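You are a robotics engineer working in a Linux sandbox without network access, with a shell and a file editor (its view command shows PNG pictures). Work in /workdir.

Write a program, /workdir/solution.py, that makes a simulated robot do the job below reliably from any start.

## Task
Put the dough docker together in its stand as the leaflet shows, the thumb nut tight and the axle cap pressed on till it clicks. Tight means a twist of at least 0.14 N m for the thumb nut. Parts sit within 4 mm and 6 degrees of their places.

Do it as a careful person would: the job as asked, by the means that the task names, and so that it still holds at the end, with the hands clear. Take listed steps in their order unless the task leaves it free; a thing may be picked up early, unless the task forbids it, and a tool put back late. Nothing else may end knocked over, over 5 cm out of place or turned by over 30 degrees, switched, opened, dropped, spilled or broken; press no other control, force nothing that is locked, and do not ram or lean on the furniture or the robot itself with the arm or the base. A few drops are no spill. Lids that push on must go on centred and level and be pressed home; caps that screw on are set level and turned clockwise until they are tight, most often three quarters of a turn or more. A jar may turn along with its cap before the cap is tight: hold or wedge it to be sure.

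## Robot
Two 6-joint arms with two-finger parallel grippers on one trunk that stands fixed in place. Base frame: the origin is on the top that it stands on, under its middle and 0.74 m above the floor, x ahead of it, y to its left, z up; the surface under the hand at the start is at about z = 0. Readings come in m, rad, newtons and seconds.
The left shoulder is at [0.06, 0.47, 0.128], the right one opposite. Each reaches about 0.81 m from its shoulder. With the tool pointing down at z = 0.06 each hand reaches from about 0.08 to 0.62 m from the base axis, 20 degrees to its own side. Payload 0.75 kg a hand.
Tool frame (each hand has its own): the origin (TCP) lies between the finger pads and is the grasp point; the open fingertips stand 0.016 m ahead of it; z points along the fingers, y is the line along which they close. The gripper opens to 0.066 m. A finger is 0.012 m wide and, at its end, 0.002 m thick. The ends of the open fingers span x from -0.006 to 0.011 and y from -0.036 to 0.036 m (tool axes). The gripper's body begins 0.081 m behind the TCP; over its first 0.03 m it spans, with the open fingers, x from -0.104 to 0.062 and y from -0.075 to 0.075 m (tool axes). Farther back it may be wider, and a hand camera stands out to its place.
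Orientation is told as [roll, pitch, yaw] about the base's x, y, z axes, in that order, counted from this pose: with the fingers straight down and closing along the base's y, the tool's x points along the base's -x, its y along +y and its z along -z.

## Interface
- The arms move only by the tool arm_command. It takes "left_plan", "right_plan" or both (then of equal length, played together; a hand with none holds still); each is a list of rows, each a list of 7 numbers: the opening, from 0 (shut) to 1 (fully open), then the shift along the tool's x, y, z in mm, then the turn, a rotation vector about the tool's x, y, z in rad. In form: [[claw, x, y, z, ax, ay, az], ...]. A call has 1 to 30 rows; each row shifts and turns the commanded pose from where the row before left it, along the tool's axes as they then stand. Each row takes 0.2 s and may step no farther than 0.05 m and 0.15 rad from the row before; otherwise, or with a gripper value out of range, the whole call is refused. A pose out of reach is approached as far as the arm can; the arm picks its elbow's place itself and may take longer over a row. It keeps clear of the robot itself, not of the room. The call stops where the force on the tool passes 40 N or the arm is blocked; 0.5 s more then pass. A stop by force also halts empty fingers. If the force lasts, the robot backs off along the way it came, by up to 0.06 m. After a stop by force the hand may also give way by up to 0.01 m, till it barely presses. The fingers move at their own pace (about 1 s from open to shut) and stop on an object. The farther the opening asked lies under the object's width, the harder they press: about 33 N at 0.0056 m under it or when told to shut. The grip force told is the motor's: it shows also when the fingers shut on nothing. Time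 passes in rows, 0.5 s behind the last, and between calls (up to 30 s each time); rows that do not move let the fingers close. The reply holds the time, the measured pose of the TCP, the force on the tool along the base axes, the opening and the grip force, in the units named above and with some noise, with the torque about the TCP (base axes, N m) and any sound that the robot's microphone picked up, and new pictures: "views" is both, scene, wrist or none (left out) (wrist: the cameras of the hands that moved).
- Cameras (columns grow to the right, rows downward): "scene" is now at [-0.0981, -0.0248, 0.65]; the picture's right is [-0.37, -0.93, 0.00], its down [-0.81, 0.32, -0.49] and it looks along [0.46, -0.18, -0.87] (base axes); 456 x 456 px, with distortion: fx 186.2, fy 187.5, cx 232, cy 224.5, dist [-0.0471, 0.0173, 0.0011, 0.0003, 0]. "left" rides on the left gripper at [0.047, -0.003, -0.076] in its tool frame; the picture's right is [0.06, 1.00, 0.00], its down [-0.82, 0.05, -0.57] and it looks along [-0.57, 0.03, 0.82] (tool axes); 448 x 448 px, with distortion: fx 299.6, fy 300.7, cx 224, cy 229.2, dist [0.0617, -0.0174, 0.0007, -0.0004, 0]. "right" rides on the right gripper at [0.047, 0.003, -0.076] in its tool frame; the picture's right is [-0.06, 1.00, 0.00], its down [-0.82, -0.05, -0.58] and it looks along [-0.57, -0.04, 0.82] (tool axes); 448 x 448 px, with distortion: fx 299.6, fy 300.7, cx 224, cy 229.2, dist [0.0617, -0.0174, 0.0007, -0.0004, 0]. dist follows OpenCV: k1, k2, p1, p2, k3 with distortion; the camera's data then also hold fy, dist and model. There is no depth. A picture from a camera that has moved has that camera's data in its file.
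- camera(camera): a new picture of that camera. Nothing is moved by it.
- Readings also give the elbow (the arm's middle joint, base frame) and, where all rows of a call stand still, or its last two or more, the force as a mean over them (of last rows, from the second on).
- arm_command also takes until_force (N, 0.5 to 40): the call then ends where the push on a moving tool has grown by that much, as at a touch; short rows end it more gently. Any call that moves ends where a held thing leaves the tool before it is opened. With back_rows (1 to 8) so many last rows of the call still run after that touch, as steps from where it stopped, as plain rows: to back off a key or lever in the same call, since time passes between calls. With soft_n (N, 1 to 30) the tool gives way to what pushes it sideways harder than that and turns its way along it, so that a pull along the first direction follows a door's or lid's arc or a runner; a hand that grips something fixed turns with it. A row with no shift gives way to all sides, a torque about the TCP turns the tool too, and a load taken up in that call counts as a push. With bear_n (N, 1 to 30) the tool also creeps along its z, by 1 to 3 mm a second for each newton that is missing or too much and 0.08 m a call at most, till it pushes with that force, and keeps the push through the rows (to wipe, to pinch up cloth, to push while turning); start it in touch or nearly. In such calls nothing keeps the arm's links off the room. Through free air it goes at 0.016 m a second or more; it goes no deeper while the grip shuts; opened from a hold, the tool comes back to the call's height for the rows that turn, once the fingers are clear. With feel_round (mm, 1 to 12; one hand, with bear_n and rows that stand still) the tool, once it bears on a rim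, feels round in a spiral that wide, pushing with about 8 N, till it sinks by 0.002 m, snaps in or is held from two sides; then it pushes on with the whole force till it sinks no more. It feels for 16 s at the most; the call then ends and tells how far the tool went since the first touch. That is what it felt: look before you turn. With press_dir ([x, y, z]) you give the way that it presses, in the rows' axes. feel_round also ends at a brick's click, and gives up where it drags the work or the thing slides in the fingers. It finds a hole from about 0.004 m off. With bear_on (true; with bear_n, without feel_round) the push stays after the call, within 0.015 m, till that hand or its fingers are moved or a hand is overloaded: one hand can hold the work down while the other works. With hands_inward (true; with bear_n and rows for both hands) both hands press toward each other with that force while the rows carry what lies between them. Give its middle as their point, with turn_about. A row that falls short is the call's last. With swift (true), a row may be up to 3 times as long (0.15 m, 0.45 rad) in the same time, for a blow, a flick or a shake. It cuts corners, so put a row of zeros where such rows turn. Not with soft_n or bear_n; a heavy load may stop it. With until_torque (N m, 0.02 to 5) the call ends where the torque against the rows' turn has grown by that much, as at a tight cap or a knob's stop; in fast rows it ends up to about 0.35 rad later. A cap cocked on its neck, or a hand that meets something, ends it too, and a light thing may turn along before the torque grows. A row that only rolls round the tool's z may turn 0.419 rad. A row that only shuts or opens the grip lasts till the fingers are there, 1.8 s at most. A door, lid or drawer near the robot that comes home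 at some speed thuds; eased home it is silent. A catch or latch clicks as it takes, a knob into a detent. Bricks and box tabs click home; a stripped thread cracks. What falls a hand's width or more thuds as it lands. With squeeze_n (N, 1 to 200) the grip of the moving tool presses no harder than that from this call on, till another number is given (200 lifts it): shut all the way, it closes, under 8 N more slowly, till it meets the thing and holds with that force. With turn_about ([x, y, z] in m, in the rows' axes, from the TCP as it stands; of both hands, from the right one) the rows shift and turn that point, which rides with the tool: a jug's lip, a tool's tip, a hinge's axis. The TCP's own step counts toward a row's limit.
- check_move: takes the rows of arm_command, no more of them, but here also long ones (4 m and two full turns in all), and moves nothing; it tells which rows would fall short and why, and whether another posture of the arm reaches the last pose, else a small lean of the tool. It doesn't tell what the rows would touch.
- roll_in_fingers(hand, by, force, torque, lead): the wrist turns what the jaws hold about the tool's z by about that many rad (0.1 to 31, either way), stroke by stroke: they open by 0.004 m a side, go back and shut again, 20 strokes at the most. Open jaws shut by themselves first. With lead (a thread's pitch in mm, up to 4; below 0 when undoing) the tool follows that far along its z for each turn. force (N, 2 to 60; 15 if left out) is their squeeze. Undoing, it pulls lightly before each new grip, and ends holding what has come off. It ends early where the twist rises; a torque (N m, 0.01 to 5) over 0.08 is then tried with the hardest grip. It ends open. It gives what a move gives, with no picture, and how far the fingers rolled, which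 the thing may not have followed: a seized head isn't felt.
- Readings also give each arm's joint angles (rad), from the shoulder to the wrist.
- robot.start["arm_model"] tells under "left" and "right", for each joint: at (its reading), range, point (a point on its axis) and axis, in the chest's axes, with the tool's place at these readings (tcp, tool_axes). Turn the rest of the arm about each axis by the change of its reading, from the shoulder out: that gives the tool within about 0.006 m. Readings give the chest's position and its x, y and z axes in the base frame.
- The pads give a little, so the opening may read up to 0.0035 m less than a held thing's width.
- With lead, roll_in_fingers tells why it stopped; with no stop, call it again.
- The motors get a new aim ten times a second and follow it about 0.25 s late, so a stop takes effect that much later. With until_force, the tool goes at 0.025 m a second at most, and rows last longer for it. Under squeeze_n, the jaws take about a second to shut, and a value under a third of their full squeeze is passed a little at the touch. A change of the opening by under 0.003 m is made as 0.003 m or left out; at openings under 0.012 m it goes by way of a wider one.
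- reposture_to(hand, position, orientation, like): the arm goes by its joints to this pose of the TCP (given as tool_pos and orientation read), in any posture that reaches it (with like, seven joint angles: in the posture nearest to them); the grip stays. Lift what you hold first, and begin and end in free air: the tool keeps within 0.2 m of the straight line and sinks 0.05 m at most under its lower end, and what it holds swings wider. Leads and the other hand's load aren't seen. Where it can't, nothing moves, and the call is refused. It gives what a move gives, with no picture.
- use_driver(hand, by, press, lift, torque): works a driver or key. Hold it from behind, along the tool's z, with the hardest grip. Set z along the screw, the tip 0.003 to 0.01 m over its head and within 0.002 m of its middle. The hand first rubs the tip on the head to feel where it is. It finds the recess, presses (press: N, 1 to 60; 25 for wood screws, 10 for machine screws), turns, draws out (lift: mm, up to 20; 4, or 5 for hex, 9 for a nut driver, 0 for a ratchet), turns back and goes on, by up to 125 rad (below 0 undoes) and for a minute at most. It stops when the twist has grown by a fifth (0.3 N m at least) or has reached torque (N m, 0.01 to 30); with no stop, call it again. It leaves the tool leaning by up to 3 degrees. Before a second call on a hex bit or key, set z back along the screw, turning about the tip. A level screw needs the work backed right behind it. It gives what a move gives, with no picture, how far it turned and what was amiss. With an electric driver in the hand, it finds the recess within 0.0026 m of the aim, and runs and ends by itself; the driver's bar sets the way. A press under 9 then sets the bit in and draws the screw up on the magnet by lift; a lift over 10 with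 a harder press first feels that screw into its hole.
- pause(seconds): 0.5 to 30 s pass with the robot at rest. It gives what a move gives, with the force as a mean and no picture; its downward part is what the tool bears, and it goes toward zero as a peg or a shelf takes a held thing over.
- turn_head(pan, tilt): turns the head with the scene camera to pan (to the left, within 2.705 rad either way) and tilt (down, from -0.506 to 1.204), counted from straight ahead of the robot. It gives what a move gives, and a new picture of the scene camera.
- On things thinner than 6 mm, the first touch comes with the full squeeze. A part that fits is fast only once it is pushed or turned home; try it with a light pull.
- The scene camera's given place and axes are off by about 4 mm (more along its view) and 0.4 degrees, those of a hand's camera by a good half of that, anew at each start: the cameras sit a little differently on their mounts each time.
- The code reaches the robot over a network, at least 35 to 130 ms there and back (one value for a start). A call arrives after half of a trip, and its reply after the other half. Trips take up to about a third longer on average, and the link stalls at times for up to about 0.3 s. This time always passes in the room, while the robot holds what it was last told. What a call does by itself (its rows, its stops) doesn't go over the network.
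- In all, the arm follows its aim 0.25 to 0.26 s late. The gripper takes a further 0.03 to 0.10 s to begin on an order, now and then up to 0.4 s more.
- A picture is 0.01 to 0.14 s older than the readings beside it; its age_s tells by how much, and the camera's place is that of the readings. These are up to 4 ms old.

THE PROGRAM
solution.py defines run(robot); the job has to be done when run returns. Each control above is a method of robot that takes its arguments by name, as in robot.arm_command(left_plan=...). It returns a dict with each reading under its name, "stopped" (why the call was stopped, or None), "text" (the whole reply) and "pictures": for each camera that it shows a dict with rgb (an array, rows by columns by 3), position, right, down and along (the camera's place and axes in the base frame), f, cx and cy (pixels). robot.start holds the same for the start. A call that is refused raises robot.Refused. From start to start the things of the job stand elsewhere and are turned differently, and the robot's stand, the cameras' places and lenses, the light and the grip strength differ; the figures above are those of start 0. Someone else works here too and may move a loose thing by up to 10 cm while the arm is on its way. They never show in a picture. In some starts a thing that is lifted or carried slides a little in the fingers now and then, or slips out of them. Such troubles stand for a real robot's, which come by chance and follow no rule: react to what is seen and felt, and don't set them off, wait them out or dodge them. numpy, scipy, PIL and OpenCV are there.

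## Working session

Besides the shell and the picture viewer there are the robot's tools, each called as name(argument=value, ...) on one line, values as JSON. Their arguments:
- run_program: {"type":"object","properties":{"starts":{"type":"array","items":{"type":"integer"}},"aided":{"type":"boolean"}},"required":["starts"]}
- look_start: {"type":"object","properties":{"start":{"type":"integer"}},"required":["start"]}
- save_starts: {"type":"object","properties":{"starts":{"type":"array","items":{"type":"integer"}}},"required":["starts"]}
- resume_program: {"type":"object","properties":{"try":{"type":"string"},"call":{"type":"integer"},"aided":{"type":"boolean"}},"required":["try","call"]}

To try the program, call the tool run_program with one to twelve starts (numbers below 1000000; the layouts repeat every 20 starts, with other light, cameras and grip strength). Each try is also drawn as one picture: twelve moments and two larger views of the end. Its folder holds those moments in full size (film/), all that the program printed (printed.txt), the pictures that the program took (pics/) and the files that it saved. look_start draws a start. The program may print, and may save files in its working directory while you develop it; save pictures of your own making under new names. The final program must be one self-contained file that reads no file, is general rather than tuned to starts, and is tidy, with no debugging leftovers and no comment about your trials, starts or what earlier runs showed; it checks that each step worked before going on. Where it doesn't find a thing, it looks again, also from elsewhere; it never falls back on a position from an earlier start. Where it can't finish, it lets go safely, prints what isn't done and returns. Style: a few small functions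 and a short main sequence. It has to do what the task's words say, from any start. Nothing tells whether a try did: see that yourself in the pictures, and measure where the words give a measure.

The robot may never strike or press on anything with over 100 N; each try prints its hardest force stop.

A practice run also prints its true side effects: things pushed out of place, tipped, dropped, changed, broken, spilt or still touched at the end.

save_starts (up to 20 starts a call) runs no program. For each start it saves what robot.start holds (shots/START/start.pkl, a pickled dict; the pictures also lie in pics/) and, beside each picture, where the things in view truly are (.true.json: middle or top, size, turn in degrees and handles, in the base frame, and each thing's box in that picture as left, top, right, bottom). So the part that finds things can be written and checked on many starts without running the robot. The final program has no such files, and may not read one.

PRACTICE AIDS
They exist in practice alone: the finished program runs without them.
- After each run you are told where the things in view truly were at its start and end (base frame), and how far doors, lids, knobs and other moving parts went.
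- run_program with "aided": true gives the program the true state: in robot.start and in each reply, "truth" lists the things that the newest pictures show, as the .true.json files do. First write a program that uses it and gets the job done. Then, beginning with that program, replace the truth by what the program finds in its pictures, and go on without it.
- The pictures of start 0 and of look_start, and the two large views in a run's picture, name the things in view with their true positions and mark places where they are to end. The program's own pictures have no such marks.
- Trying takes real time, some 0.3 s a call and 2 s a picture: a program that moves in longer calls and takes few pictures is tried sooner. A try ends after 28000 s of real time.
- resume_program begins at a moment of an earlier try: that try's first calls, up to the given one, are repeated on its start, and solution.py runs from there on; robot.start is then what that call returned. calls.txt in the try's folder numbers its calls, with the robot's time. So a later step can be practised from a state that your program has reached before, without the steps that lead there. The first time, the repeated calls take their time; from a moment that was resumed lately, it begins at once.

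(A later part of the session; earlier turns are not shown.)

```bash
cd /workdir; ls; wc -l src/*.py dev/*.py; cat dev/mk.sh
```

```text
dev
pics
runs
shots
solution.py
src
src_ctx3
src_ctx4
start0
tmp
    89 src/a_base.py
   178 src/b_arm.py
   173 src/c_view.py
   286 src/d_parts.py
    96 src/e_calib.py
    62 src/f_room.py
   215 src/g_job.py
   125 src/h_frame.py
   146 src/i_hands.py
   243 src/j_axle.py
    57 src/k_main.py
   207 dev/L.py
  1670 dev/S.py
    14 dev/crop.py
    96 dev/data.py
    13 dev/e1.py
    20 dev/e10.py
    12 dev/e11.py
    58 dev/e12.py
    28 dev/e2.py
    28 dev/e3.py
    35 dev/e4.py
    40 dev/e5.py
    12 dev/e6.py
    16 dev/e7.py
    19 dev/e8.py
    27 dev/e9.py
    22 dev/full.py
    46 dev/kin.py
    44 dev/lib0.py
    55 dev/lib1.py
    42 dev/log.py
    14 dev/mont.py
     7 dev/state.py
     3 dev/sub.py
    81 dev/vis.py
    36 dev/vis2.py
  4315 total
#!/bin/bash
# mk.sh [extra files]: builds solution.py and dev/S.py
cd /workdir; cat src/*.py > dev/S.py; cat src/*.py "$@" > solution.py; python3 -c "import ast;ast.parse(open('solution.py').read())" && wc -l solution.py
```

```bash
cd /workdir; cat src/a_*.py src/b_*.py
```

```text
"""Puts the dough docker together in its stand.

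The hand cameras first survey the board; these pictures also calibrate both arms. Every part is
then found by fitting its outline to the pictures, measured again in the fingers, brought to its
place and checked there. Lengths are in metres, angles in radians.
"""
from copy import copy
from itertools import product

import cv2
import numpy as np
from scipy.optimize import least_squares, lsq_linear
from scipy.spatial.transform import Rotation

X, Y, Z = np.eye(3)
BOARD_TOP = 0.012


class Failed(Exception):
    """A step did not work."""


# ---------------------------------------------------------------- geometry

def unit(v):
    return v / (np.linalg.norm(v, axis=-1, keepdims=True) + 1e-12)


def norm(v):
    return np.linalg.norm(v, axis=-1)


def turn(v):
    """The rotation matrix of a rotation vector."""
    return cv2.Rodrigues(np.asarray(v, float))[0]


def turn_of(R):
    """The rotation vector of a rotation matrix."""
    return Rotation.from_matrix(R).as_rotvec()


def swing(a, b):
    """The least rotation that takes direction a to direction b."""
    axis = np.cross(a, b)
    return turn(unit(axis) * np.arctan2(norm(axis), a @ b))


def wrap(angle, period=2 * np.pi):
    return (angle + period / 2) % period - period / 2


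def heading(v):
    return np.arctan2(v[1], v[0])


def between(a, b, n):
    return np.asarray(a) + np.linspace(0, 1, n)[:, None] * (np.asarray(b) - a)


def grid(reach, step, first=X, second=Y):
    t = np.arange(-reach, reach + step / 2, step)
    return (t[:, None, None] * first + t[None, :, None] * second).reshape(-1, len(first))


class Pose:
    """A place p with axes R; pose @ other chains poses, pose @ points moves points."""

    def __init__(self, p=(0, 0, 0), R=np.eye(3)):
        self.p, self.R = np.array(p, float), np.array(R, float)

    def __matmul__(self, other):
        if isinstance(other, Pose):
            return Pose(self.p + self.R @ other.p, self.R @ other.R)
        return self.p + np.asarray(other) @ self.R.T

    def __add__(self, shift):
        return Pose(self.p + shift, self.R)

    def inverse(self):
        return Pose(-self.R.T @ self.p, self.R.T)

    def nudged(self, change):
        """Shifted and turned along its own axes by six numbers."""
        return self @ Pose(change[:3], turn(change[3:6]))

    def toward(self, other, share):
        return Pose(self.p + share * (other.p - self.p), self.R @ turn(share * turn_of(self.R.T @ other.R)))


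# ---------------------------------------------------------------- arms

UPPER_ARM, FOREARM, HAND = np.array([0.05955, 0, 0.3]), 0.3, 0.1997
JOINT_LOW = np.array([-2.95, -1.75, 0.28, -2.95, -1.75, -2.95])
JOINT_HIGH = np.array([2.95, 1.2, 2.7, 2.95, 2.1, 2.95])
JOINT_STEP = np.array([0.07, 0.07, 0.09, 0.11, 0.11, 0.13])
RUN_UP = np.array([0.008, 0.006, 0.008, 0.014, 0.014, 0.014])
STIFFNESS = np.array([45, 265, 230, 12, 37, 12])
FULL_GAP = 0.066


class Arm:
    """One arm. Joint angles are as read; poses are true ones, corrected by the calibration."""

    def __init__(self, robot, name):
        self.robot, self.name = robot, name
        self.side = 1 if name == 'left' else -1
        self.shoulder = np.array([0.06, 0.47 * self.side, 0.128])
        self.error = np.zeros(15)  # joint offsets, shift of the base, shift and turn of the tool
        self.claw, self.load = 1.0, None  # the opening asked, and what is held: its kind and its pose in the tool's axes
        self.way = np.zeros(6)  # the way that each joint last went
        self.clicks = 0  # how many were heard during its moves
        self.read(robot.start)
        camera = self.told.inverse() @ camera_pose(robot.start['pictures'][name])
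        self.mount = Pose([0.047, -0.003 * self.side, -0.0755], camera.R)  # the camera in the tool's axes

    def read(self, reply):
        self.reply = reply
        self.gap = reply[self.name + '_finger_gap']
        R = Rotation.from_euler('xyz', reply[self.name + '_orientation']).as_matrix() * [-1, 1, -1]
        self.told = Pose(reply[self.name + '_tool_pos'], R)
        rough = np.delete(reply[self.name + '_joint angles'], 2) * np.where([1, 0, 0, 1, 0, 1], -self.side, 1)
        fine = self.inverse(self.told, rough)
        self.q = rough if fine is None else fine
        return reply

    def links(self, q):
        """The tool's pose, and each joint's place and axis."""
        R, p, places, axes = np.eye(3), self.shoulder, [], []
        for angle, axis, link in zip(q, (Z, Y, Y, Z, Y, Z), (0 * Z, UPPER_ARM, FOREARM * Z, 0 * Z, 0 * Z, HAND * Z)):
            R = R @ turn(angle * axis)
            places.append(p)
            axes.append(R @ axis)
            p = p + R @ link
        return Pose(p, R), np.array(places), np.array(axes)

    def inverse(self, pose, like=None):
        wrist, upper = pose.p - HAND * pose.R[:, 2] - self.shoulder, norm(UPPER_ARM)
        cos = (wrist @ wrist - upper ** 2 - FOREARM ** 2) / (2 * upper * FOREARM)
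        if abs(cos) > 1:
            return None
        bend, knee = np.arccos(cos), np.arctan2(UPPER_ARM[0], UPPER_ARM[2])
        lean = np.arctan2(norm(wrist[:2]), wrist[2]) - np.arctan2(FOREARM * np.sin(bend), upper + FOREARM * cos)
        M = turn(-(lean + bend) * Y) @ turn(-heading(wrist) * Z) @ pose.R
        q = np.array([heading(wrist), lean - knee, bend + knee,
                      heading(M[:, 2]), np.arccos(np.clip(M[2, 2], -1, 1)), np.arctan2(M[2, 1], -M[2, 0])])
        flipped = np.r_[q[:3], wrap(q[3] + np.pi), -q[4], wrap(q[5] + np.pi)]
        return q if like is None else min(q, flipped, key=lambda option: norm(option - like))

    def pose(self, q=None, error=None):
        q, error = self.q if q is None else q, self.error if error is None else error
        return self.links(q + error[:6])[0].nudged(error[9:]) + error[6:9]

    def joints(self, pose, like=None):
        """The joint angles for a pose, or None where the arm cannot take it."""
        q = self.inverse((pose + -self.error[6:9]) @ Pose().nudged(self.error[9:]).inverse(), like)
        if q is None:
            return None
        q = q - self.error[:6]
        return q if np.all((q > JOINT_LOW) & (q < JOINT_HIGH)) else None

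    def downward(self, place, lean=0.0, spin=0.0, sway=0.0):
        """Axes of a tool that points down at a place, leans away from the shoulder and is spun."""
        return turn(heading(place - self.shoulder) * Z) @ turn((np.pi - lean) * Y) @ turn(sway * X) @ turn(spin * Z)

    def command(self, q, way):
        """The pose to ask for, so that weight and friction leave the joints at q."""
        reach = norm((self.links(q)[1][3] - self.shoulder)[:2])
        sag = np.array([0, 0.048 * reach, 0.005, 0, 0, 0])
        friction = np.array([0.0025, 0.004 + 0.033 * reach, 0.007, 0.0025, 0.0043, 0.0037])
        return self.links(q - sag + way * friction)[0]

    def send(self, rows, **options):
        for start in range(0, len(rows), 30):
            plan = [[self.claw] + [float(v) for v in row] for row in rows[start:start + 30]]
            reply = self.read(self.robot.arm_command(**{self.name + '_plan': plan}, **options))
            self.clicks += any(sound in str(reply.get('heard')) for sound in ('snap', 'click'))
            if reply['stopped']:
                self.way, lost = np.zeros(6), 'left the tool' in reply['stopped']
                self.load = None if lost else self.load
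                if lost or not options:
                    raise Failed(reply['stopped'].split(';')[0])
                break
        return reply

    def follow(self, path, way=None, rest=1, **options):
        """Goes through a list of joint angles and comes to rest."""
        rows, last, at = [], self.q, self.command(self.q, self.way)
        for q, ahead in zip([self.q] + path, path[:1] + path):
            moves = np.abs(ahead - last) > 1e-3
            self.way, last = np.where(moves, np.sign(ahead - last), self.way) if way is None else way, np.where(moves, q, last)
            goal = self.command(q, self.way)
            angle = turn_of(at.R.T @ goal.R)
            count = int(max(norm(goal.p - at.p) / 0.049, norm(angle) / 0.149)) + 1
            rows += [np.r_[(goal.p - at.p) @ at.R @ turn(angle * i / count) * 1000, angle] / count for i in range(count)]
            at = goal
        return self.send(rows + [np.zeros(6)] * rest, **options)

    def rest(self):
        return np.array([-0.33 * self.side, -0.48, 1.96, 0, 1.66, 0])

    def arc(self, start, end, pace=1.0):
        """Joint angles on the direct way between two postures."""
        return list(between(start, end, int(np.abs((end - start) / JOINT_STEP / pace).max()) + 2)[1:])

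    def chain(self, q, poses, step=0.02):
        """Joint angles on straight ways from a posture through some poses, or None if it cannot be done."""
        start, path = self.pose(q), [q]
        for goal in poses:
            count = int(max(norm(goal.p - start.p) / step, norm(turn_of(start.R.T @ goal.R)) / 0.1)) + 1
            for i in range(count):
                path.append(self.joints(start.toward(goal, (i + 1) / count), path[-1]))
                if path[-1] is None or np.abs(path[-1] - path[-2]).max() > 0.5:
                    return None
            start = goal
        return path[1:]

    def line(self, goal, step=0.02):
        path = self.chain(self.q, [goal], step)
        if path is None:
            raise Failed(f'the {self.name} arm cannot reach that far')
        return path

    def move(self, goal, step=0.02, **options):
        return self.follow(self.line(goal, step), **options)

    def creep(self, goal, point, way):
        """A fine move of a point of the tool to where the goal has it, in which no joint turns back."""
        end = self.joints(goal, self.q)
        if end is None:
            raise Failed(f'the {self.name} arm cannot reach that far')
        _, places, axes = self.links(end)
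        effect = np.hstack([np.cross(axes, goal @ point - places), axes]).T / np.array([[3e-4, 3e-4, 1e-3, 0.01, 0.01, 0.02]]).T
        step = way * lsq_linear(effect * way, effect @ (end - self.q), (0, np.inf)).x
        return self.follow(list(between(self.q, self.q + step, int(norm(step) / 0.02) + 2)[1:]), way, 2)

    def ease(self, goal, point, onward):
        """Comes to a pose with each joint taking up its play on the way that it will have to go on."""
        path = self.chain(self.q, [goal + -onward, goal], 1)
        if path is None:
            raise Failed(f'the {self.name} arm cannot reach that far')
        way = np.where(path[-1] < path[-2], -1, 1)
        run_up = path[-1] - path[-2] + way * RUN_UP
        self.move(self.pose(path[-1] - 1.4 * run_up), 0.012)
        for share in (0.8, 0.4, 0.15, 0):
            self.creep(self.pose(path[-1] - share * run_up), point, way)

    def press(self, point, force):
        """Bends the joints so that a point of the tool presses with a force, and lets off again."""
        _, places, axes = self.links(self.q)
        aim = self.q + np.cross(axes, self.pose() @ point - places) @ force / STIFFNESS
        if not self.follow(list(between(self.q, aim, 14)[1:]), rest=3, until_force=40)['stopped']:
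            print('   press', force.round(0), self.reply[self.name + '_ft_force'], ((self.q - aim) * 1000).round(0))  # dbg
            reached, self.q = self.q, aim
            self.follow(list(between(aim, reached, 6)[1:]), np.zeros(6))

    def grip(self, gap, **options):
        self.claw = float(np.clip(gap / FULL_GAP, 0, 1))
        return self.send([np.zeros(6)] * 2, **options)

    def release(self):
        self.load = None
        self.grip(max(self.gap + 0.012, 0.03))

    def look(self):
        return View(self.send([np.zeros(6)], views='wrist')['pictures'][self.name], self)
```

```bash
cd /workdir; cat src/c_*.py src/d_*.py
```

```text
# ---------------------------------------------------------------- pictures

FINGER = np.array([[-18.9, 4.7, -30], [-1.5, -0.2, 16.5], [8.4, 0.1, 17.4], [14.4, 15.8, -15]]) / 1000


def camera_pose(picture):
    axes = np.array([picture['right'], picture['down'], picture['along']]).T
    return Pose(picture['position'], Rotation.from_matrix(axes).as_matrix())


def finger_corners(gap, side):
    """The outline of a finger as the hand's camera sees it, in the tool's axes."""
    return (FINGER + gap / 2 * Y) * [1, side, 1]


class View:
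    """A picture with its camera; `free` marks what the fingers do not hide."""

    def __init__(self, picture, arm=None):
        self.lens = np.array([[picture['f'], 0, picture['cx']], [0, picture['fy'], picture['cy']], [0, 0, 1]])
        self.dist = np.array(picture['dist'], float)
        self.image = cv2.GaussianBlur(np.asarray(picture['rgb'], np.float32), (0, 0), 0.8)
        self.across, self.down = (cv2.Sobel(self.image, -1, i, 1 - i, ksize=1) / 2 for i in (1, 0))
        self.free = np.pad(np.ones(np.array(self.image.shape[:2]) - 6, np.uint8), 3)
        self.picture, self.arm, self.camera = picture, arm, camera_pose(picture)
        if arm:
            self.q, self.gap, self.tool = arm.q, arm.gap, arm.pose()
            self.camera = self.tool @ arm.mount
            for side in (1, -1):
                back, near, far, root = self.tool @ finger_corners(self.gap, side)
                line = self.project(np.vstack([between(1.6 * back - 0.6 * near, near, 8), between(far, 1.9 * root - 0.9 * far, 8)]))
                edge = 225 + 700 * side
                outline = [np.round(np.vstack([line, [[edge, line[-1, 1]], [edge, 900], [line[0, 0], 900]]])).astype(np.int32)]
                cv2.polylines(cv2.fillPoly(self.free, outline, 0), outline, True, 0, 5)

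    def in_hand(self):
        """The same picture, with its camera placed in the tool's axes."""
        view = copy(self)
        view.camera = self.arm.mount
        return view

    def project(self, points, camera=None):
        camera = camera or self.camera
        local = (points - camera.p) @ camera.R
        x, y = (local[..., i] / np.maximum(local[..., 2], 1e-3) for i in (0, 1))
        k1, k2, p1, p2, k3 = self.dist
        r2 = np.minimum(x * x + y * y, 3)
        gain = 1 + r2 * (k1 + r2 * (k2 + r2 * k3))
        bent = np.stack([x * gain + 2 * p1 * x * y + p2 * (r2 + 2 * x * x), y * gain + 2 * p2 * x * y + p1 * (r2 + 2 * y * y)], -1)
        return bent * np.diag(self.lens)[:2] + self.lens[:2, 2]

    def sample(self, image, pixels, how=cv2.INTER_LINEAR):
        flat = np.clip(pixels, -9, 999).astype(np.float32).reshape(-1, pixels.shape[-2], 2)
        return cv2.remap(image, flat, None, how).reshape(pixels.shape[:-1] + image.shape[2:])

    def shows(self, points):
        return self.sample(self.free, self.project(points), cv2.INTER_NEAREST) > 0

    def colour(self, points):
        return self.sample(self.image, self.project(points))

    def normals(self, points, tangents):
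        along = unit(self.project(points + 1e-4 * tangents) - self.project(points))
        return along[:, ::-1] * [-1, 1]

    def contrast(self, pixels, normals, tint, how=cv2.INTER_LINEAR):
        """How fast the colour changes across a line: toward the tint, or any way if that is zero."""
        slope = self.sample(self.across, pixels, how) * normals[..., :1] + self.sample(self.down, pixels, how) * normals[..., 1:]
        return np.where(tint.any(-1), (slope * tint).sum(-1), norm(slope))

    def edges(self, pixels, normals, tint, reach):
        """Offset and strength of the best edge within reach of each pixel."""
        steps = np.arange(-reach - 0.5, reach + 0.6, 0.5)
        power = self.contrast(pixels[:, None] + steps[:, None] * normals[:, None], normals[:, None], tint[:, None], cv2.INTER_CUBIC)
        peak = (power[:, 1:-1] >= power[:, :-2]) & (power[:, 1:-1] > power[:, 2:])
        rows, best = np.arange(len(pixels)), np.argmax(peak * power[:, 1:-1] / (1 + (steps[1:-1] / reach) ** 2), 1)
        before, top, after = (power[rows, best + i] for i in range(3))
        fine = np.clip(0.25 * (before - after) / np.minimum(before - 2 * top + after, -1e-6), -0.5, 0.5)
        return steps[best + 1] + fine, top * peak[rows, best]


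# ---------------------------------------------------------------- fitting outlines
# A shape is a function of the eye's place in the thing's own axes. It gives rows of nine numbers:
# a point of the outline, its direction, and the change of colour toward its right-hand side.

ANY, DARKER = np.zeros(3), -np.ones(3) / 3


def outline(points, tangents, tint=ANY):
    return np.hstack(np.broadcast_arrays(points, tangents, tint))


def edge(a, b, count, tint=ANY):
    return outline(between(a, b, count), unit(np.subtract(b, a)), tint)


def rim(radius, height, count, tint=ANY, span=(0, 2 * np.pi)):
    angle = span[0] + (np.arange(count) + 0.5) * (span[1] - span[0]) / count
    out = np.c_[np.cos(angle), np.sin(angle), 0 * angle]
    return outline(radius * out + height * Z, np.cross(Z, out), tint)


def rod(a, b, radius, eye, count, tint=ANY):
    """The two flanks of a cylinder."""
    a, b = np.array(a, float), np.array(b, float)
    out = radius * unit(np.cross(b - a, eye - a))
    return np.vstack([edge(a + out, b + out, count, tint), edge(b - out, a - out, count, tint)])


def silhouette(points, eye, count, tint):
    """The outline of the convex body that some points span."""
    local = (points - eye) @ swing(Z, unit(points.mean(0) - eye))
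    flat = local[:, :2] / local[:, 2:]
    hull = cv2.convexHull(np.float32(flat), clockwise=True, returnPoints=False).ravel()
    hull = np.r_[hull, hull[0]]
    length = np.r_[0, np.cumsum(norm(np.diff(flat[hull], axis=0)))]
    place = np.interp((np.arange(count) + 0.5) / count * length[-1], length, np.arange(len(hull)))
    first, second = points[hull[place.astype(int)]], points[hull[place.astype(int) + 1]]
    return outline(first + (place % 1)[:, None] * (second - first), unit(second - first), tint)


def visible_outline(view, shape, pose):
    rows = shape(pose.inverse() @ view.camera.p)
    rows = rows[view.shows(pose @ rows[:, :3])] if len(rows) else rows
    return rows[:, :3], rows[:, 3:6], rows[:, 6:]


def on_edges(views, shape, pose, shifts):
    """For each shift of a pose, how well the outline lies on the edges of the pictures, from 0 to 1."""
    score = np.zeros(len(shifts))
    for view in views:
        rows = shape(pose.inverse() @ view.camera.p)
        points = pose @ rows[:, :3]
        power = view.contrast(view.project(points + shifts[:, None]), view.normals(points, rows[:, 3:6] @ pose.R.T), rows[:, 6:])
        score += np.where(view.shows(points + shifts[:, None]), np.tanh(power / 8), 0.15).mean(1)
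    return score / len(views)


def search(views, shape, pose, shifts):
    return pose + shifts[np.argmax(on_edges(views, shape, pose, shifts))]


def fit(views, shape, pose, doubt, reaches=(4, 3, 2, 1.5), start=np.zeros(6)):
    """Refines a pose, within the doubt about its own six ways to move.

    Gives it with the share and the number of outline points that then lie on an edge.
    """
    doubt, change = np.array(doubt, float), start.copy()
    for reach in reaches:
        now, effects, offsets, weights = pose.nudged(change * doubt), [np.zeros((0, 6))], [[]], [[]]
        for view in views:
            points, tangents, tint = visible_outline(view, shape, now)
            if len(points):
                pixels, normals = view.project(now @ points), view.normals(now @ points, tangents @ now.R.T)
                offset, power = view.edges(pixels, normals, tint, reach)
                moved = np.array([view.project(pose.nudged((change + step) * doubt) @ points) for step in 0.01 * np.eye(6)])
                effects.append(100 * ((moved - pixels) * normals).sum(-1).T)
                offsets.append(offset)
                weights.append(np.clip((power - 1.5) / 6, 0, 1))
        effect, offset, weight, step = np.vstack(effects), np.concatenate(offsets), np.concatenate(weights), np.zeros(6)
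        for scale in reach / np.array([1, 2, 3, 3]):
            trust = weight / (1 + ((offset - effect @ step) / scale) ** 2) ** 2
            step = np.linalg.solve(effect.T @ (effect * trust[:, None]) + np.eye(6), effect.T @ (trust * offset) - change)
        change += step
    good = (np.abs(offset - effect @ step) < 0.8) & (weight > 0.15)
    return pose.nudged(change * doubt), good.sum() / max(len(good), 1), good.sum()


def refit(views, shape, pose, doubt, reaches=(5, 3, 2, 1.5), tries=12):
    """The best of several fits that begin at different poses within the doubt."""
    starts = np.random.default_rng(0).normal(size=(tries, 6)) * np.linspace(0, 1, tries)[:, None]
    return max((fit(views, shape, pose, doubt, reaches, start) for start in starts), key=lambda result: result[1])

# ---------------------------------------------------------------- the parts and how to find them

HOLE = 0.0046
RADIUS = {'disc': 0.0179, 'spacer': 0.0107, 'wheel': 0.019, 'nut': 0.0148, 'cap': 0.0088}
HEIGHT = {'disc': 0.010, 'spacer': 0.010, 'wheel': 0.012, 'nut': 0.014, 'cap': 0.017}
PIN_REACH, PEG_SEAT = 0.0285, 0.020


def ramp(value, low, high):
    return np.clip((value - low) / (high - low), 0, 1)


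def likeness(kind, colours):
    """How much these colours look like a kind of thing, from 0 to 1."""
    r, g, b = np.moveaxis(colours, -1, 0)
    total = r + g + b + 15
    red, yellow, blue = (r - g) / total, (g - b) / total, (b - r) / total
    if kind == 'board':
        return ramp(blue, 0.08, 0.16)
    if kind == 'disc':
        return ramp(red, 0.07, 0.14) * ramp(yellow, 0.05, 0.11)
    if kind == 'nut':
        return ramp(red, 0.2, 0.14) * ramp(yellow, 0.06, 0.12)
    if kind == 'cap':
        return ramp(red, 0.15, 0.28) * ramp(yellow, 0.12, 0.07)
    return ramp(np.abs(blue), 0.18, 0.1) * (ramp(total, 350, 250) if kind == 'spacer' else ramp(total, 250, 480))


def from_above(view, height, middle, reach, step=0.002):
    """The points of a level square, their colours in a picture and which of them it shows."""
    points = grid(reach, step) + [*middle[:2], height]
    points = points.reshape(-1, round(len(points) ** 0.5), 3)
    return points, view.colour(points), view.shows(points)


def spots(view, kind, height, middle, reach):
    """Places where a patch of this kind's colour and size stands out, the clearest first."""
    points, colours, shown = from_above(view, height, middle, reach + 0.04)
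    like, distance = likeness(kind, colours) * shown, norm(grid(0.04, 0.002)).reshape(41, 41)
    outer = (PIN_REACH if kind == 'wheel' else RADIUS[kind]) + 0.003

    def mean(low, high):
        kernel = np.float32((distance >= low) & (distance <= high))
        part = cv2.filter2D(np.float32(shown), -1, kernel / kernel.sum())
        return cv2.filter2D(like, -1, kernel / kernel.sum()) / np.maximum(part, 0.6)

    score = mean(0 if kind == 'cap' else HOLE + 0.001, RADIUS[kind]) - mean(outer, outer + 0.007)
    peaks = (score > 0.35) & (score == cv2.dilate(score, np.ones((13, 13)))) & shown
    peaks &= np.abs(points - middle)[..., :2].max(-1) < reach
    return points[peaks][np.argsort(-score[peaks])]


def ring(kind):
    """The shape of a ring, with the origin in the middle of its top."""
    tint = ANY if kind == 'spacer' else -X
    return lambda eye: np.vstack([rim(RADIUS[kind], 0, 40, tint), rim(HOLE, 0, 20, [0.8, 0.4, 0])])


def close_ring(kind):
    """The shape of a ring from near by: its rim, the bevel of its hole and what bounds the view through it."""
    outer = rim(RADIUS[kind] + 0.0001, 0, 40) if kind == 'disc' else rim(RADIUS[kind] - 0.0004, 0, 36, DARKER)

    def shape(eye):
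        bore = rim(HOLE, -0.0006, 24)
        bore[bore[:, :2] @ eye[:2] < HOLE ** 2, 2] = 0.0006 - HEIGHT[kind]
        return np.vstack([outer, rim(0.0052, 0, 20, -DARKER), bore])
    return shape


def close_nut(eye):
    """The shape of the nut from near by, with the bevels of its rim and its hole."""
    def facing(radius, height, count, half, away=0):
        return rim(radius, height, count, ANY, heading(eye) + away + np.array([-half, half]))

    through = 0.8 * np.arccos(min(1.4 * norm(eye[:2]) / abs(eye[2]), 0.9))
    return np.vstack([rim(0.0149, -0.0006, 40), facing(0.0141, 0, 16, 1.2), facing(0.0051, 0, 12, 1.85, np.pi),
                      facing(0.0043, -0.0006, 8, through), facing(0.0043, -0.0127, 8, through, np.pi)])


def solid(kind):
    """The shape of a part that lies in any way."""
    radius, height = RADIUS[kind], HEIGHT[kind]
    profile = ((0.0048, 0), (radius, -0.0036), (radius, 0.0005 - height)) if kind == 'cap' else ((radius, 0), (radius, -height))
    points = np.vstack([rim(r, z, 36)[:, :3] for r, z in profile])

    def shape(eye):
        slope = unit(eye + height / 2 * Z)[2]
        if kind == 'cap':
            return np.vstack([silhouette(points, eye, 40, -REDDER)] + [rim(0.0044, -height, 16, DARKER)] * int(slope < -0.25))
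        face = [rim(HOLE, -height * (slope < 0), 16), rim(radius, -height * (slope < 0), 24)]
        return np.vstack([silhouette(points, eye, 40, ANY)] + face * int(abs(slope) > 0.25))
    return shape


def centre_of(kind, pose):
    return pose @ (-HEIGHT[kind] / 2 * Z)


def coloured(views, kind, pose):
    """How much the place of a part has its colour in the best of some pictures, from 0 to 1."""
    points = rim(0.003, -0.008, 16) if kind == 'cap' else rim((RADIUS[kind] + HOLE + 0.002) / 2, 0, 16)
    points = pose @ points[:, :3]
    return max(np.sum(likeness(kind, view.colour(points)) * view.shows(points)) / max(view.shows(points).sum(), 10) for view in views)


def with_pins(views, pose):
    """The pose of a wheel, turned so that its x lies along a pin."""
    angles, total = (np.arange(120) + 0.5) * np.pi / 60, 0
    points = pose @ np.array([rim(radius, -0.005, 120)[:, :3] for radius in (0.022, 0.0235, 0.025)])
    for view in views:
        white, shown = view.colour(points)[..., 0], view.shows(points)
        total += np.sum((white - white.mean()) * shown * np.exp(10j * angles)) / norm(view.camera.p - pose.p) ** 4
    return pose.nudged([0, 0, 0, 0, 0, np.angle(total) / 10])


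def patch_centre(views, kind, near):
    """The point near a place at which the patches of a kind's colour in some pictures meet."""
    size = RADIUS[kind]
    points = np.vstack([grid(0.03, 0.002) + [*near[:2], z] for z in np.arange(0.006, 0.05, 0.003)])
    score = -3 * norm(points - near)
    for view in views:
        across = swing(Z, unit(near - view.camera.p))
        for radius, weight in ((0.6 * size, 1), (1.9 * size, -0.7)):
            circle = rim(radius, 0, 12)[:, :3] @ across.T
            pixels = view.project(points)[:, None] + view.project(near + circle) - view.project(near[None])
            score = score + weight * likeness(kind, view.sample(view.image, pixels)).mean(1)
    weights = np.exp(8 * (score - score.max()))
    return weights @ points / weights.sum()


def part_in(views, kind, near):
    """The pose of a part that lies near a place, and the share of its outline that is seen."""
    centre, shape, to_top = patch_centre(views, kind, near), solid(kind), Pose(HEIGHT[kind] / 2 * Z)
    slants = [(0, 0)] + [(yaw, tilt) for tilt in (0.55, 1.1, 1.57, 2.1, 2.6)[:5 if kind == 'cap' else 3]
                         for yaw in np.arange(8) * np.pi / 4] + [(0, np.pi)] * (kind == 'cap')
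    guesses = [Pose(centre, turn(yaw * Z) @ turn(tilt * Y)) @ to_top for yaw, tilt in slants] + [Pose(centre)]
    pose, share, _ = max((fit(views, shape, guess, [0.003] * 3 + [0.2, 0.2, 0], (7, 4, 3, 2, 1.5)) for guess in guesses),
                         key=lambda result: result[2] + 60 * result[1])
    if pose.R[2, 2] < 0 and kind != 'cap':
        pose = pose.nudged([0, 0, -HEIGHT[kind], np.pi, 0, 0])
    level = fit(views, shape, Pose(centre_of(kind, pose)) @ to_top, [0.002] * 3 + [0] * 3)
    pose, share = level[:2] if pose.R[2, 2] > 0.96 and level[1] > share - 0.12 else (pose, share)
    return with_pins(views, pose) if kind == 'wheel' else pose, share


def rings_in(view, kind, height, middle, reach, most=8):
    """The tops of the level rings of a kind that a picture shows."""
    found = []
    for spot in spots(view, kind, height, middle, reach)[:most]:
        pose = search([view], ring(kind), Pose(spot), grid(0.009, 0.0008))
        pose, share, count = fit([view], ring(kind), pose, [0.005] * 3 + [0] * 3, (3, 2, 1.5))
        if share > 0.6 and count > 30 and all(norm(pose.p - other) > 0.015 for other in found):
            found.append(pose.p)
    return found


# The frame's own z is its axle, from the middle of the bottom bar; the handle points along its -y.
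BAR, HANDLE_HEIGHT, HANDLE_START, HANDLE_END, HANDLE_RADIUS = 0.048, 0.078, 0.068, 0.186, 0.012
HANDLE_MIDDLE = np.array([0, -(HANDLE_START + HANDLE_END) / 2, HANDLE_HEIGHT])
WIRE, COLLAR_TOP, TIP = 0.004, 0.018, 0.168
# The stand's origin lies in the middle of its plate's top; its post stands toward its -y.
PLATE, PLATE_TOP = np.array([0.0355, 0.1175, 0]), 0.024
SEAT = Pose([0, 0.075, WIRE])
REDDER = np.array([0.7, -0.35, -0.35])


def stack_top(kinds):
    return COLLAR_TOP + sum(HEIGHT[kind] for kind in kinds)


def on_handle(distance):
    return np.array([0, -distance, HANDLE_HEIGHT])


def handle(eye):
    rows = [rod(on_handle(HANDLE_START + 0.01), on_handle(HANDLE_END - 0.01), HANDLE_RADIUS - 0.0002, eye, 16, -REDDER)]
    for distance, way, radius in ((HANDLE_START, Y, 0.0085), (HANDLE_END, -Y, 0.009)):
        end = Pose(on_handle(distance), swing(Z, way))
        seen_from = end.inverse() @ eye
        outer = heading(seen_from) + np.pi * (seen_from[2] > 0)
        arc = rim(radius, 0, 8, -REDDER, (outer - 1.1, outer + 1.1))
        rows.append(outline(end @ arc[:, :3], arc[:, 3:6] @ end.R.T * np.sign(seen_from[2]), -REDDER))
    return np.vstack(rows)


def frame_shape(eye, tint=(-0.7, 0, 0.7)):
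    wires = ((0.025 * Z, (TIP - 0.005) * Z, 20), (-0.01 * Y, (0.006 - BAR) * Y, 6),
             (0.006 * Z - BAR * Y, on_handle(BAR) - 0.006 * Z, 10))
    return np.vstack([handle(eye)] + [rod(a, b, WIRE - 0.0003, eye, count, tint) for a, b, count in wires])


def upright_frame(eye):
    return frame_shape(eye, ANY)


def tip_shape(eye):
    """The end of the axle: a flat with a bevel round it."""
    away = heading(-eye)
    return np.vstack([rim(0.0032, 0, 24), rim(WIRE, -0.0008, 10, ANY, (away - 1.4, away + 1.4)), rod(-0.003 * Z, -0.02 * Z, WIRE, eye, 6)])


def on_top(kind):
    """The shape of the uppermost part on the axle."""
    return solid(kind) if kind == 'cap' else lambda eye: rim(RADIUS[kind] - 0.0002, 0, 40)


def tip_in(views, seat, tops, bare=True):
    """The tip of a seated frame's axle, and how clear it is.

    A bare tip is a plain flat with an edge all round. The kinds and heights of parts that may be uppermost help to find it.
    """
    leans = (np.arange(-44, 45)[:, None, None] * X + np.arange(-13, 14)[:, None] * Y).reshape(-1, 3) @ seat.R.T * 0.00045
    rims = [on_edges(views, on_top(kind), seat @ Pose(height * Z), leans * height / TIP) for kind, height in tops]
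    rims, guess = np.max(rims + [np.zeros(len(leans))], 0), seat @ (TIP * Z)
    if not bare:
        return guess + leans[np.argmax(rims)], rims.max()
    shifts = np.vstack([leans + z * Z for z in np.linspace(-0.003, 0.003, 7)])
    score, inside = 0, np.vstack([rim(0.0008, 0, 4), rim(0.0019, 0, 8)])[:, :3]
    for view in views:
        rows = tip_shape(view.camera.p - guess)
        points, moves = guess + rows[:, :3], (view.project(guess + shifts) - view.project(guess))[:, None]
        power = view.contrast(view.project(points) + moves, view.normals(points, rows[:, 3:6]), rows[:, 6:])
        slope = np.hypot(*(norm(view.sample(image, view.project(guess + inside) + moves)) for image in (view.across, view.down)))
        score = score + (np.tanh(power / 14).mean(1) - np.tanh(slope / 14).mean(1)) / len(views)
    support = np.tile(cv2.dilate(rims.reshape(89, 27), np.ones((9, 9))).ravel(), 7)
    best = np.argmax(score + 0.6 * support)
    tip_in.last = score[best], support[best], np.median(rims), np.max((score + 0.6 * support)[norm((shifts - shifts[best])[:, :2]) > 0.003])  # dbg
    pose = fit(views, tip_shape, Pose(guess + shifts[best]), [0.0005, 0.0005, 0.0007, 0, 0, 0], (1.5, 1, 1))[0]
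    return pose.p, score[best] + 0.6 * (support[best] - np.median(rims))


def stand_shape(eye):
    corners = PLATE * [[1, -1, 0], [1, 1, 0], [-1, 1, 0], [-1, -1, 0]]
    rows = [edge(0.95 * a + 0.05 * b, 0.05 * a + 0.95 * b, 16, -X) for a, b in zip(corners, corners[1:])]
    for side in (1, -1):
        x, y = 0.0104 * side, 0.0508 + 0.0347 * side
        wall, stop = 0.0138 * ((eye[0] - x) * side < 0), 0.0074 * ((eye[1] - y) * side < 0)
        rows.append(edge([x, 0.0508 - 0.029 * side, wall], [x, 0.0508 + 0.029 * side, wall], 10, -DARKER))
        rows.append(edge([0.004 * side, y, stop], [-0.004 * side, y, stop], 6, -DARKER))
    post = np.array([[x, y, 0] for x in (0.0186, -0.0186) for y in (-0.1025, -0.0895)])
    angles = wrap(np.array([heading(corner - eye) for corner in post]) - heading(post.mean(0) - eye))
    rows += [edge(corner + 0.01 * Z, corner + 0.085 * Z, 12) for corner in post[[np.argmin(angles), np.argmax(angles)]]]
    return np.vstack(rows)


def oblong_in(view, kind, height, middle, reach, size):
    """A level pose, its y along the length, for the patch of a kind's colour that is nearest a size."""
    points, colours, shown = from_above(view, height, middle, reach)
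    mask = cv2.morphologyEx(np.uint8(likeness(kind, colours) * shown > 0.5), cv2.MORPH_OPEN, np.ones((5, 5)))
    count, labels = cv2.connectedComponents(mask)
    boxes = [cv2.minAreaRect(np.float32(points[labels == i][:, :2])) for i in range(1, count)]
    boxes = [box for box in boxes if np.all(np.abs(np.sort(box[1]) - size) < 0.012 + 0.1 * np.array(size))]
    if not boxes:
        return None
    centre, sides, angle = min(boxes, key=lambda box: norm(np.sort(box[1]) - size))
    return Pose([*centre, height], turn(np.radians(angle + 90 * (sides[0] > sides[1])) * Z))


def best_fit(views, shape, guesses, doubt, reach=0.008):
    """The guess that fits best once it is refined, and the share of its outline that is seen."""
    fits = [fit(views, shape, search(views, shape, guess, grid(reach, 0.002)), doubt, (6, 4, 3, 2, 1.5)) for guess in guesses]
    pose, share, count = max(fits, key=lambda result: result[1] * min(result[2], 60), default=(None, 0, 0))
    return pose, share * (count > 40)


def stand_in(views, board):
    guesses = [oblong_in(view, 'wheel', PLATE_TOP, board.p, 0.32, (0.072, 0.22)) for view in views]
    guesses = [guess.nudged([0, 0, 0, 0, 0, way]) for guess in guesses if guess for way in (0, np.pi)]
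    pose, share = best_fit(views, stand_shape, guesses[:6], [0.004, 0.004, 0.0005, 0, 0, 0.04], 0.016)
    return pose if share > 0.55 else None


def frame_in(views, board):
    """The frame as it lies on the board, flat or propped up on something."""
    middle = Pose(-HANDLE_MIDDLE)
    guesses = [oblong_in(view, 'cap', BOARD_TOP + HANDLE_RADIUS, board.p, 0.32, (0.024, 0.118)) for view in views]
    guesses = [guess.nudged([0, 0, 0, 0, 0, way]).nudged([0, 0, 0, 0, face, 0]) @ middle
               for guess in guesses if guess for way in (0, np.pi) for face in (np.pi / 2, -np.pi / 2)]
    pose, share = best_fit(views, frame_shape, guesses[:8], [0.0002, 0.004, 0.004, 0.04, 0.002, 0.002])
    if share < 0.6 and guesses:
        fits = [refit(views, upright_frame, guess, [0.006, 0.005, 0.005, 0.05, 0.2, 0.08], (9, 6, 4, 3, 2, 1.5)) for guess in guesses[:4]]
        pose, share, _ = max(fits + [(pose, share + 0.15, 0)], key=lambda result: result[1])
        share -= 0.15
    return pose if share > 0.45 else None
```

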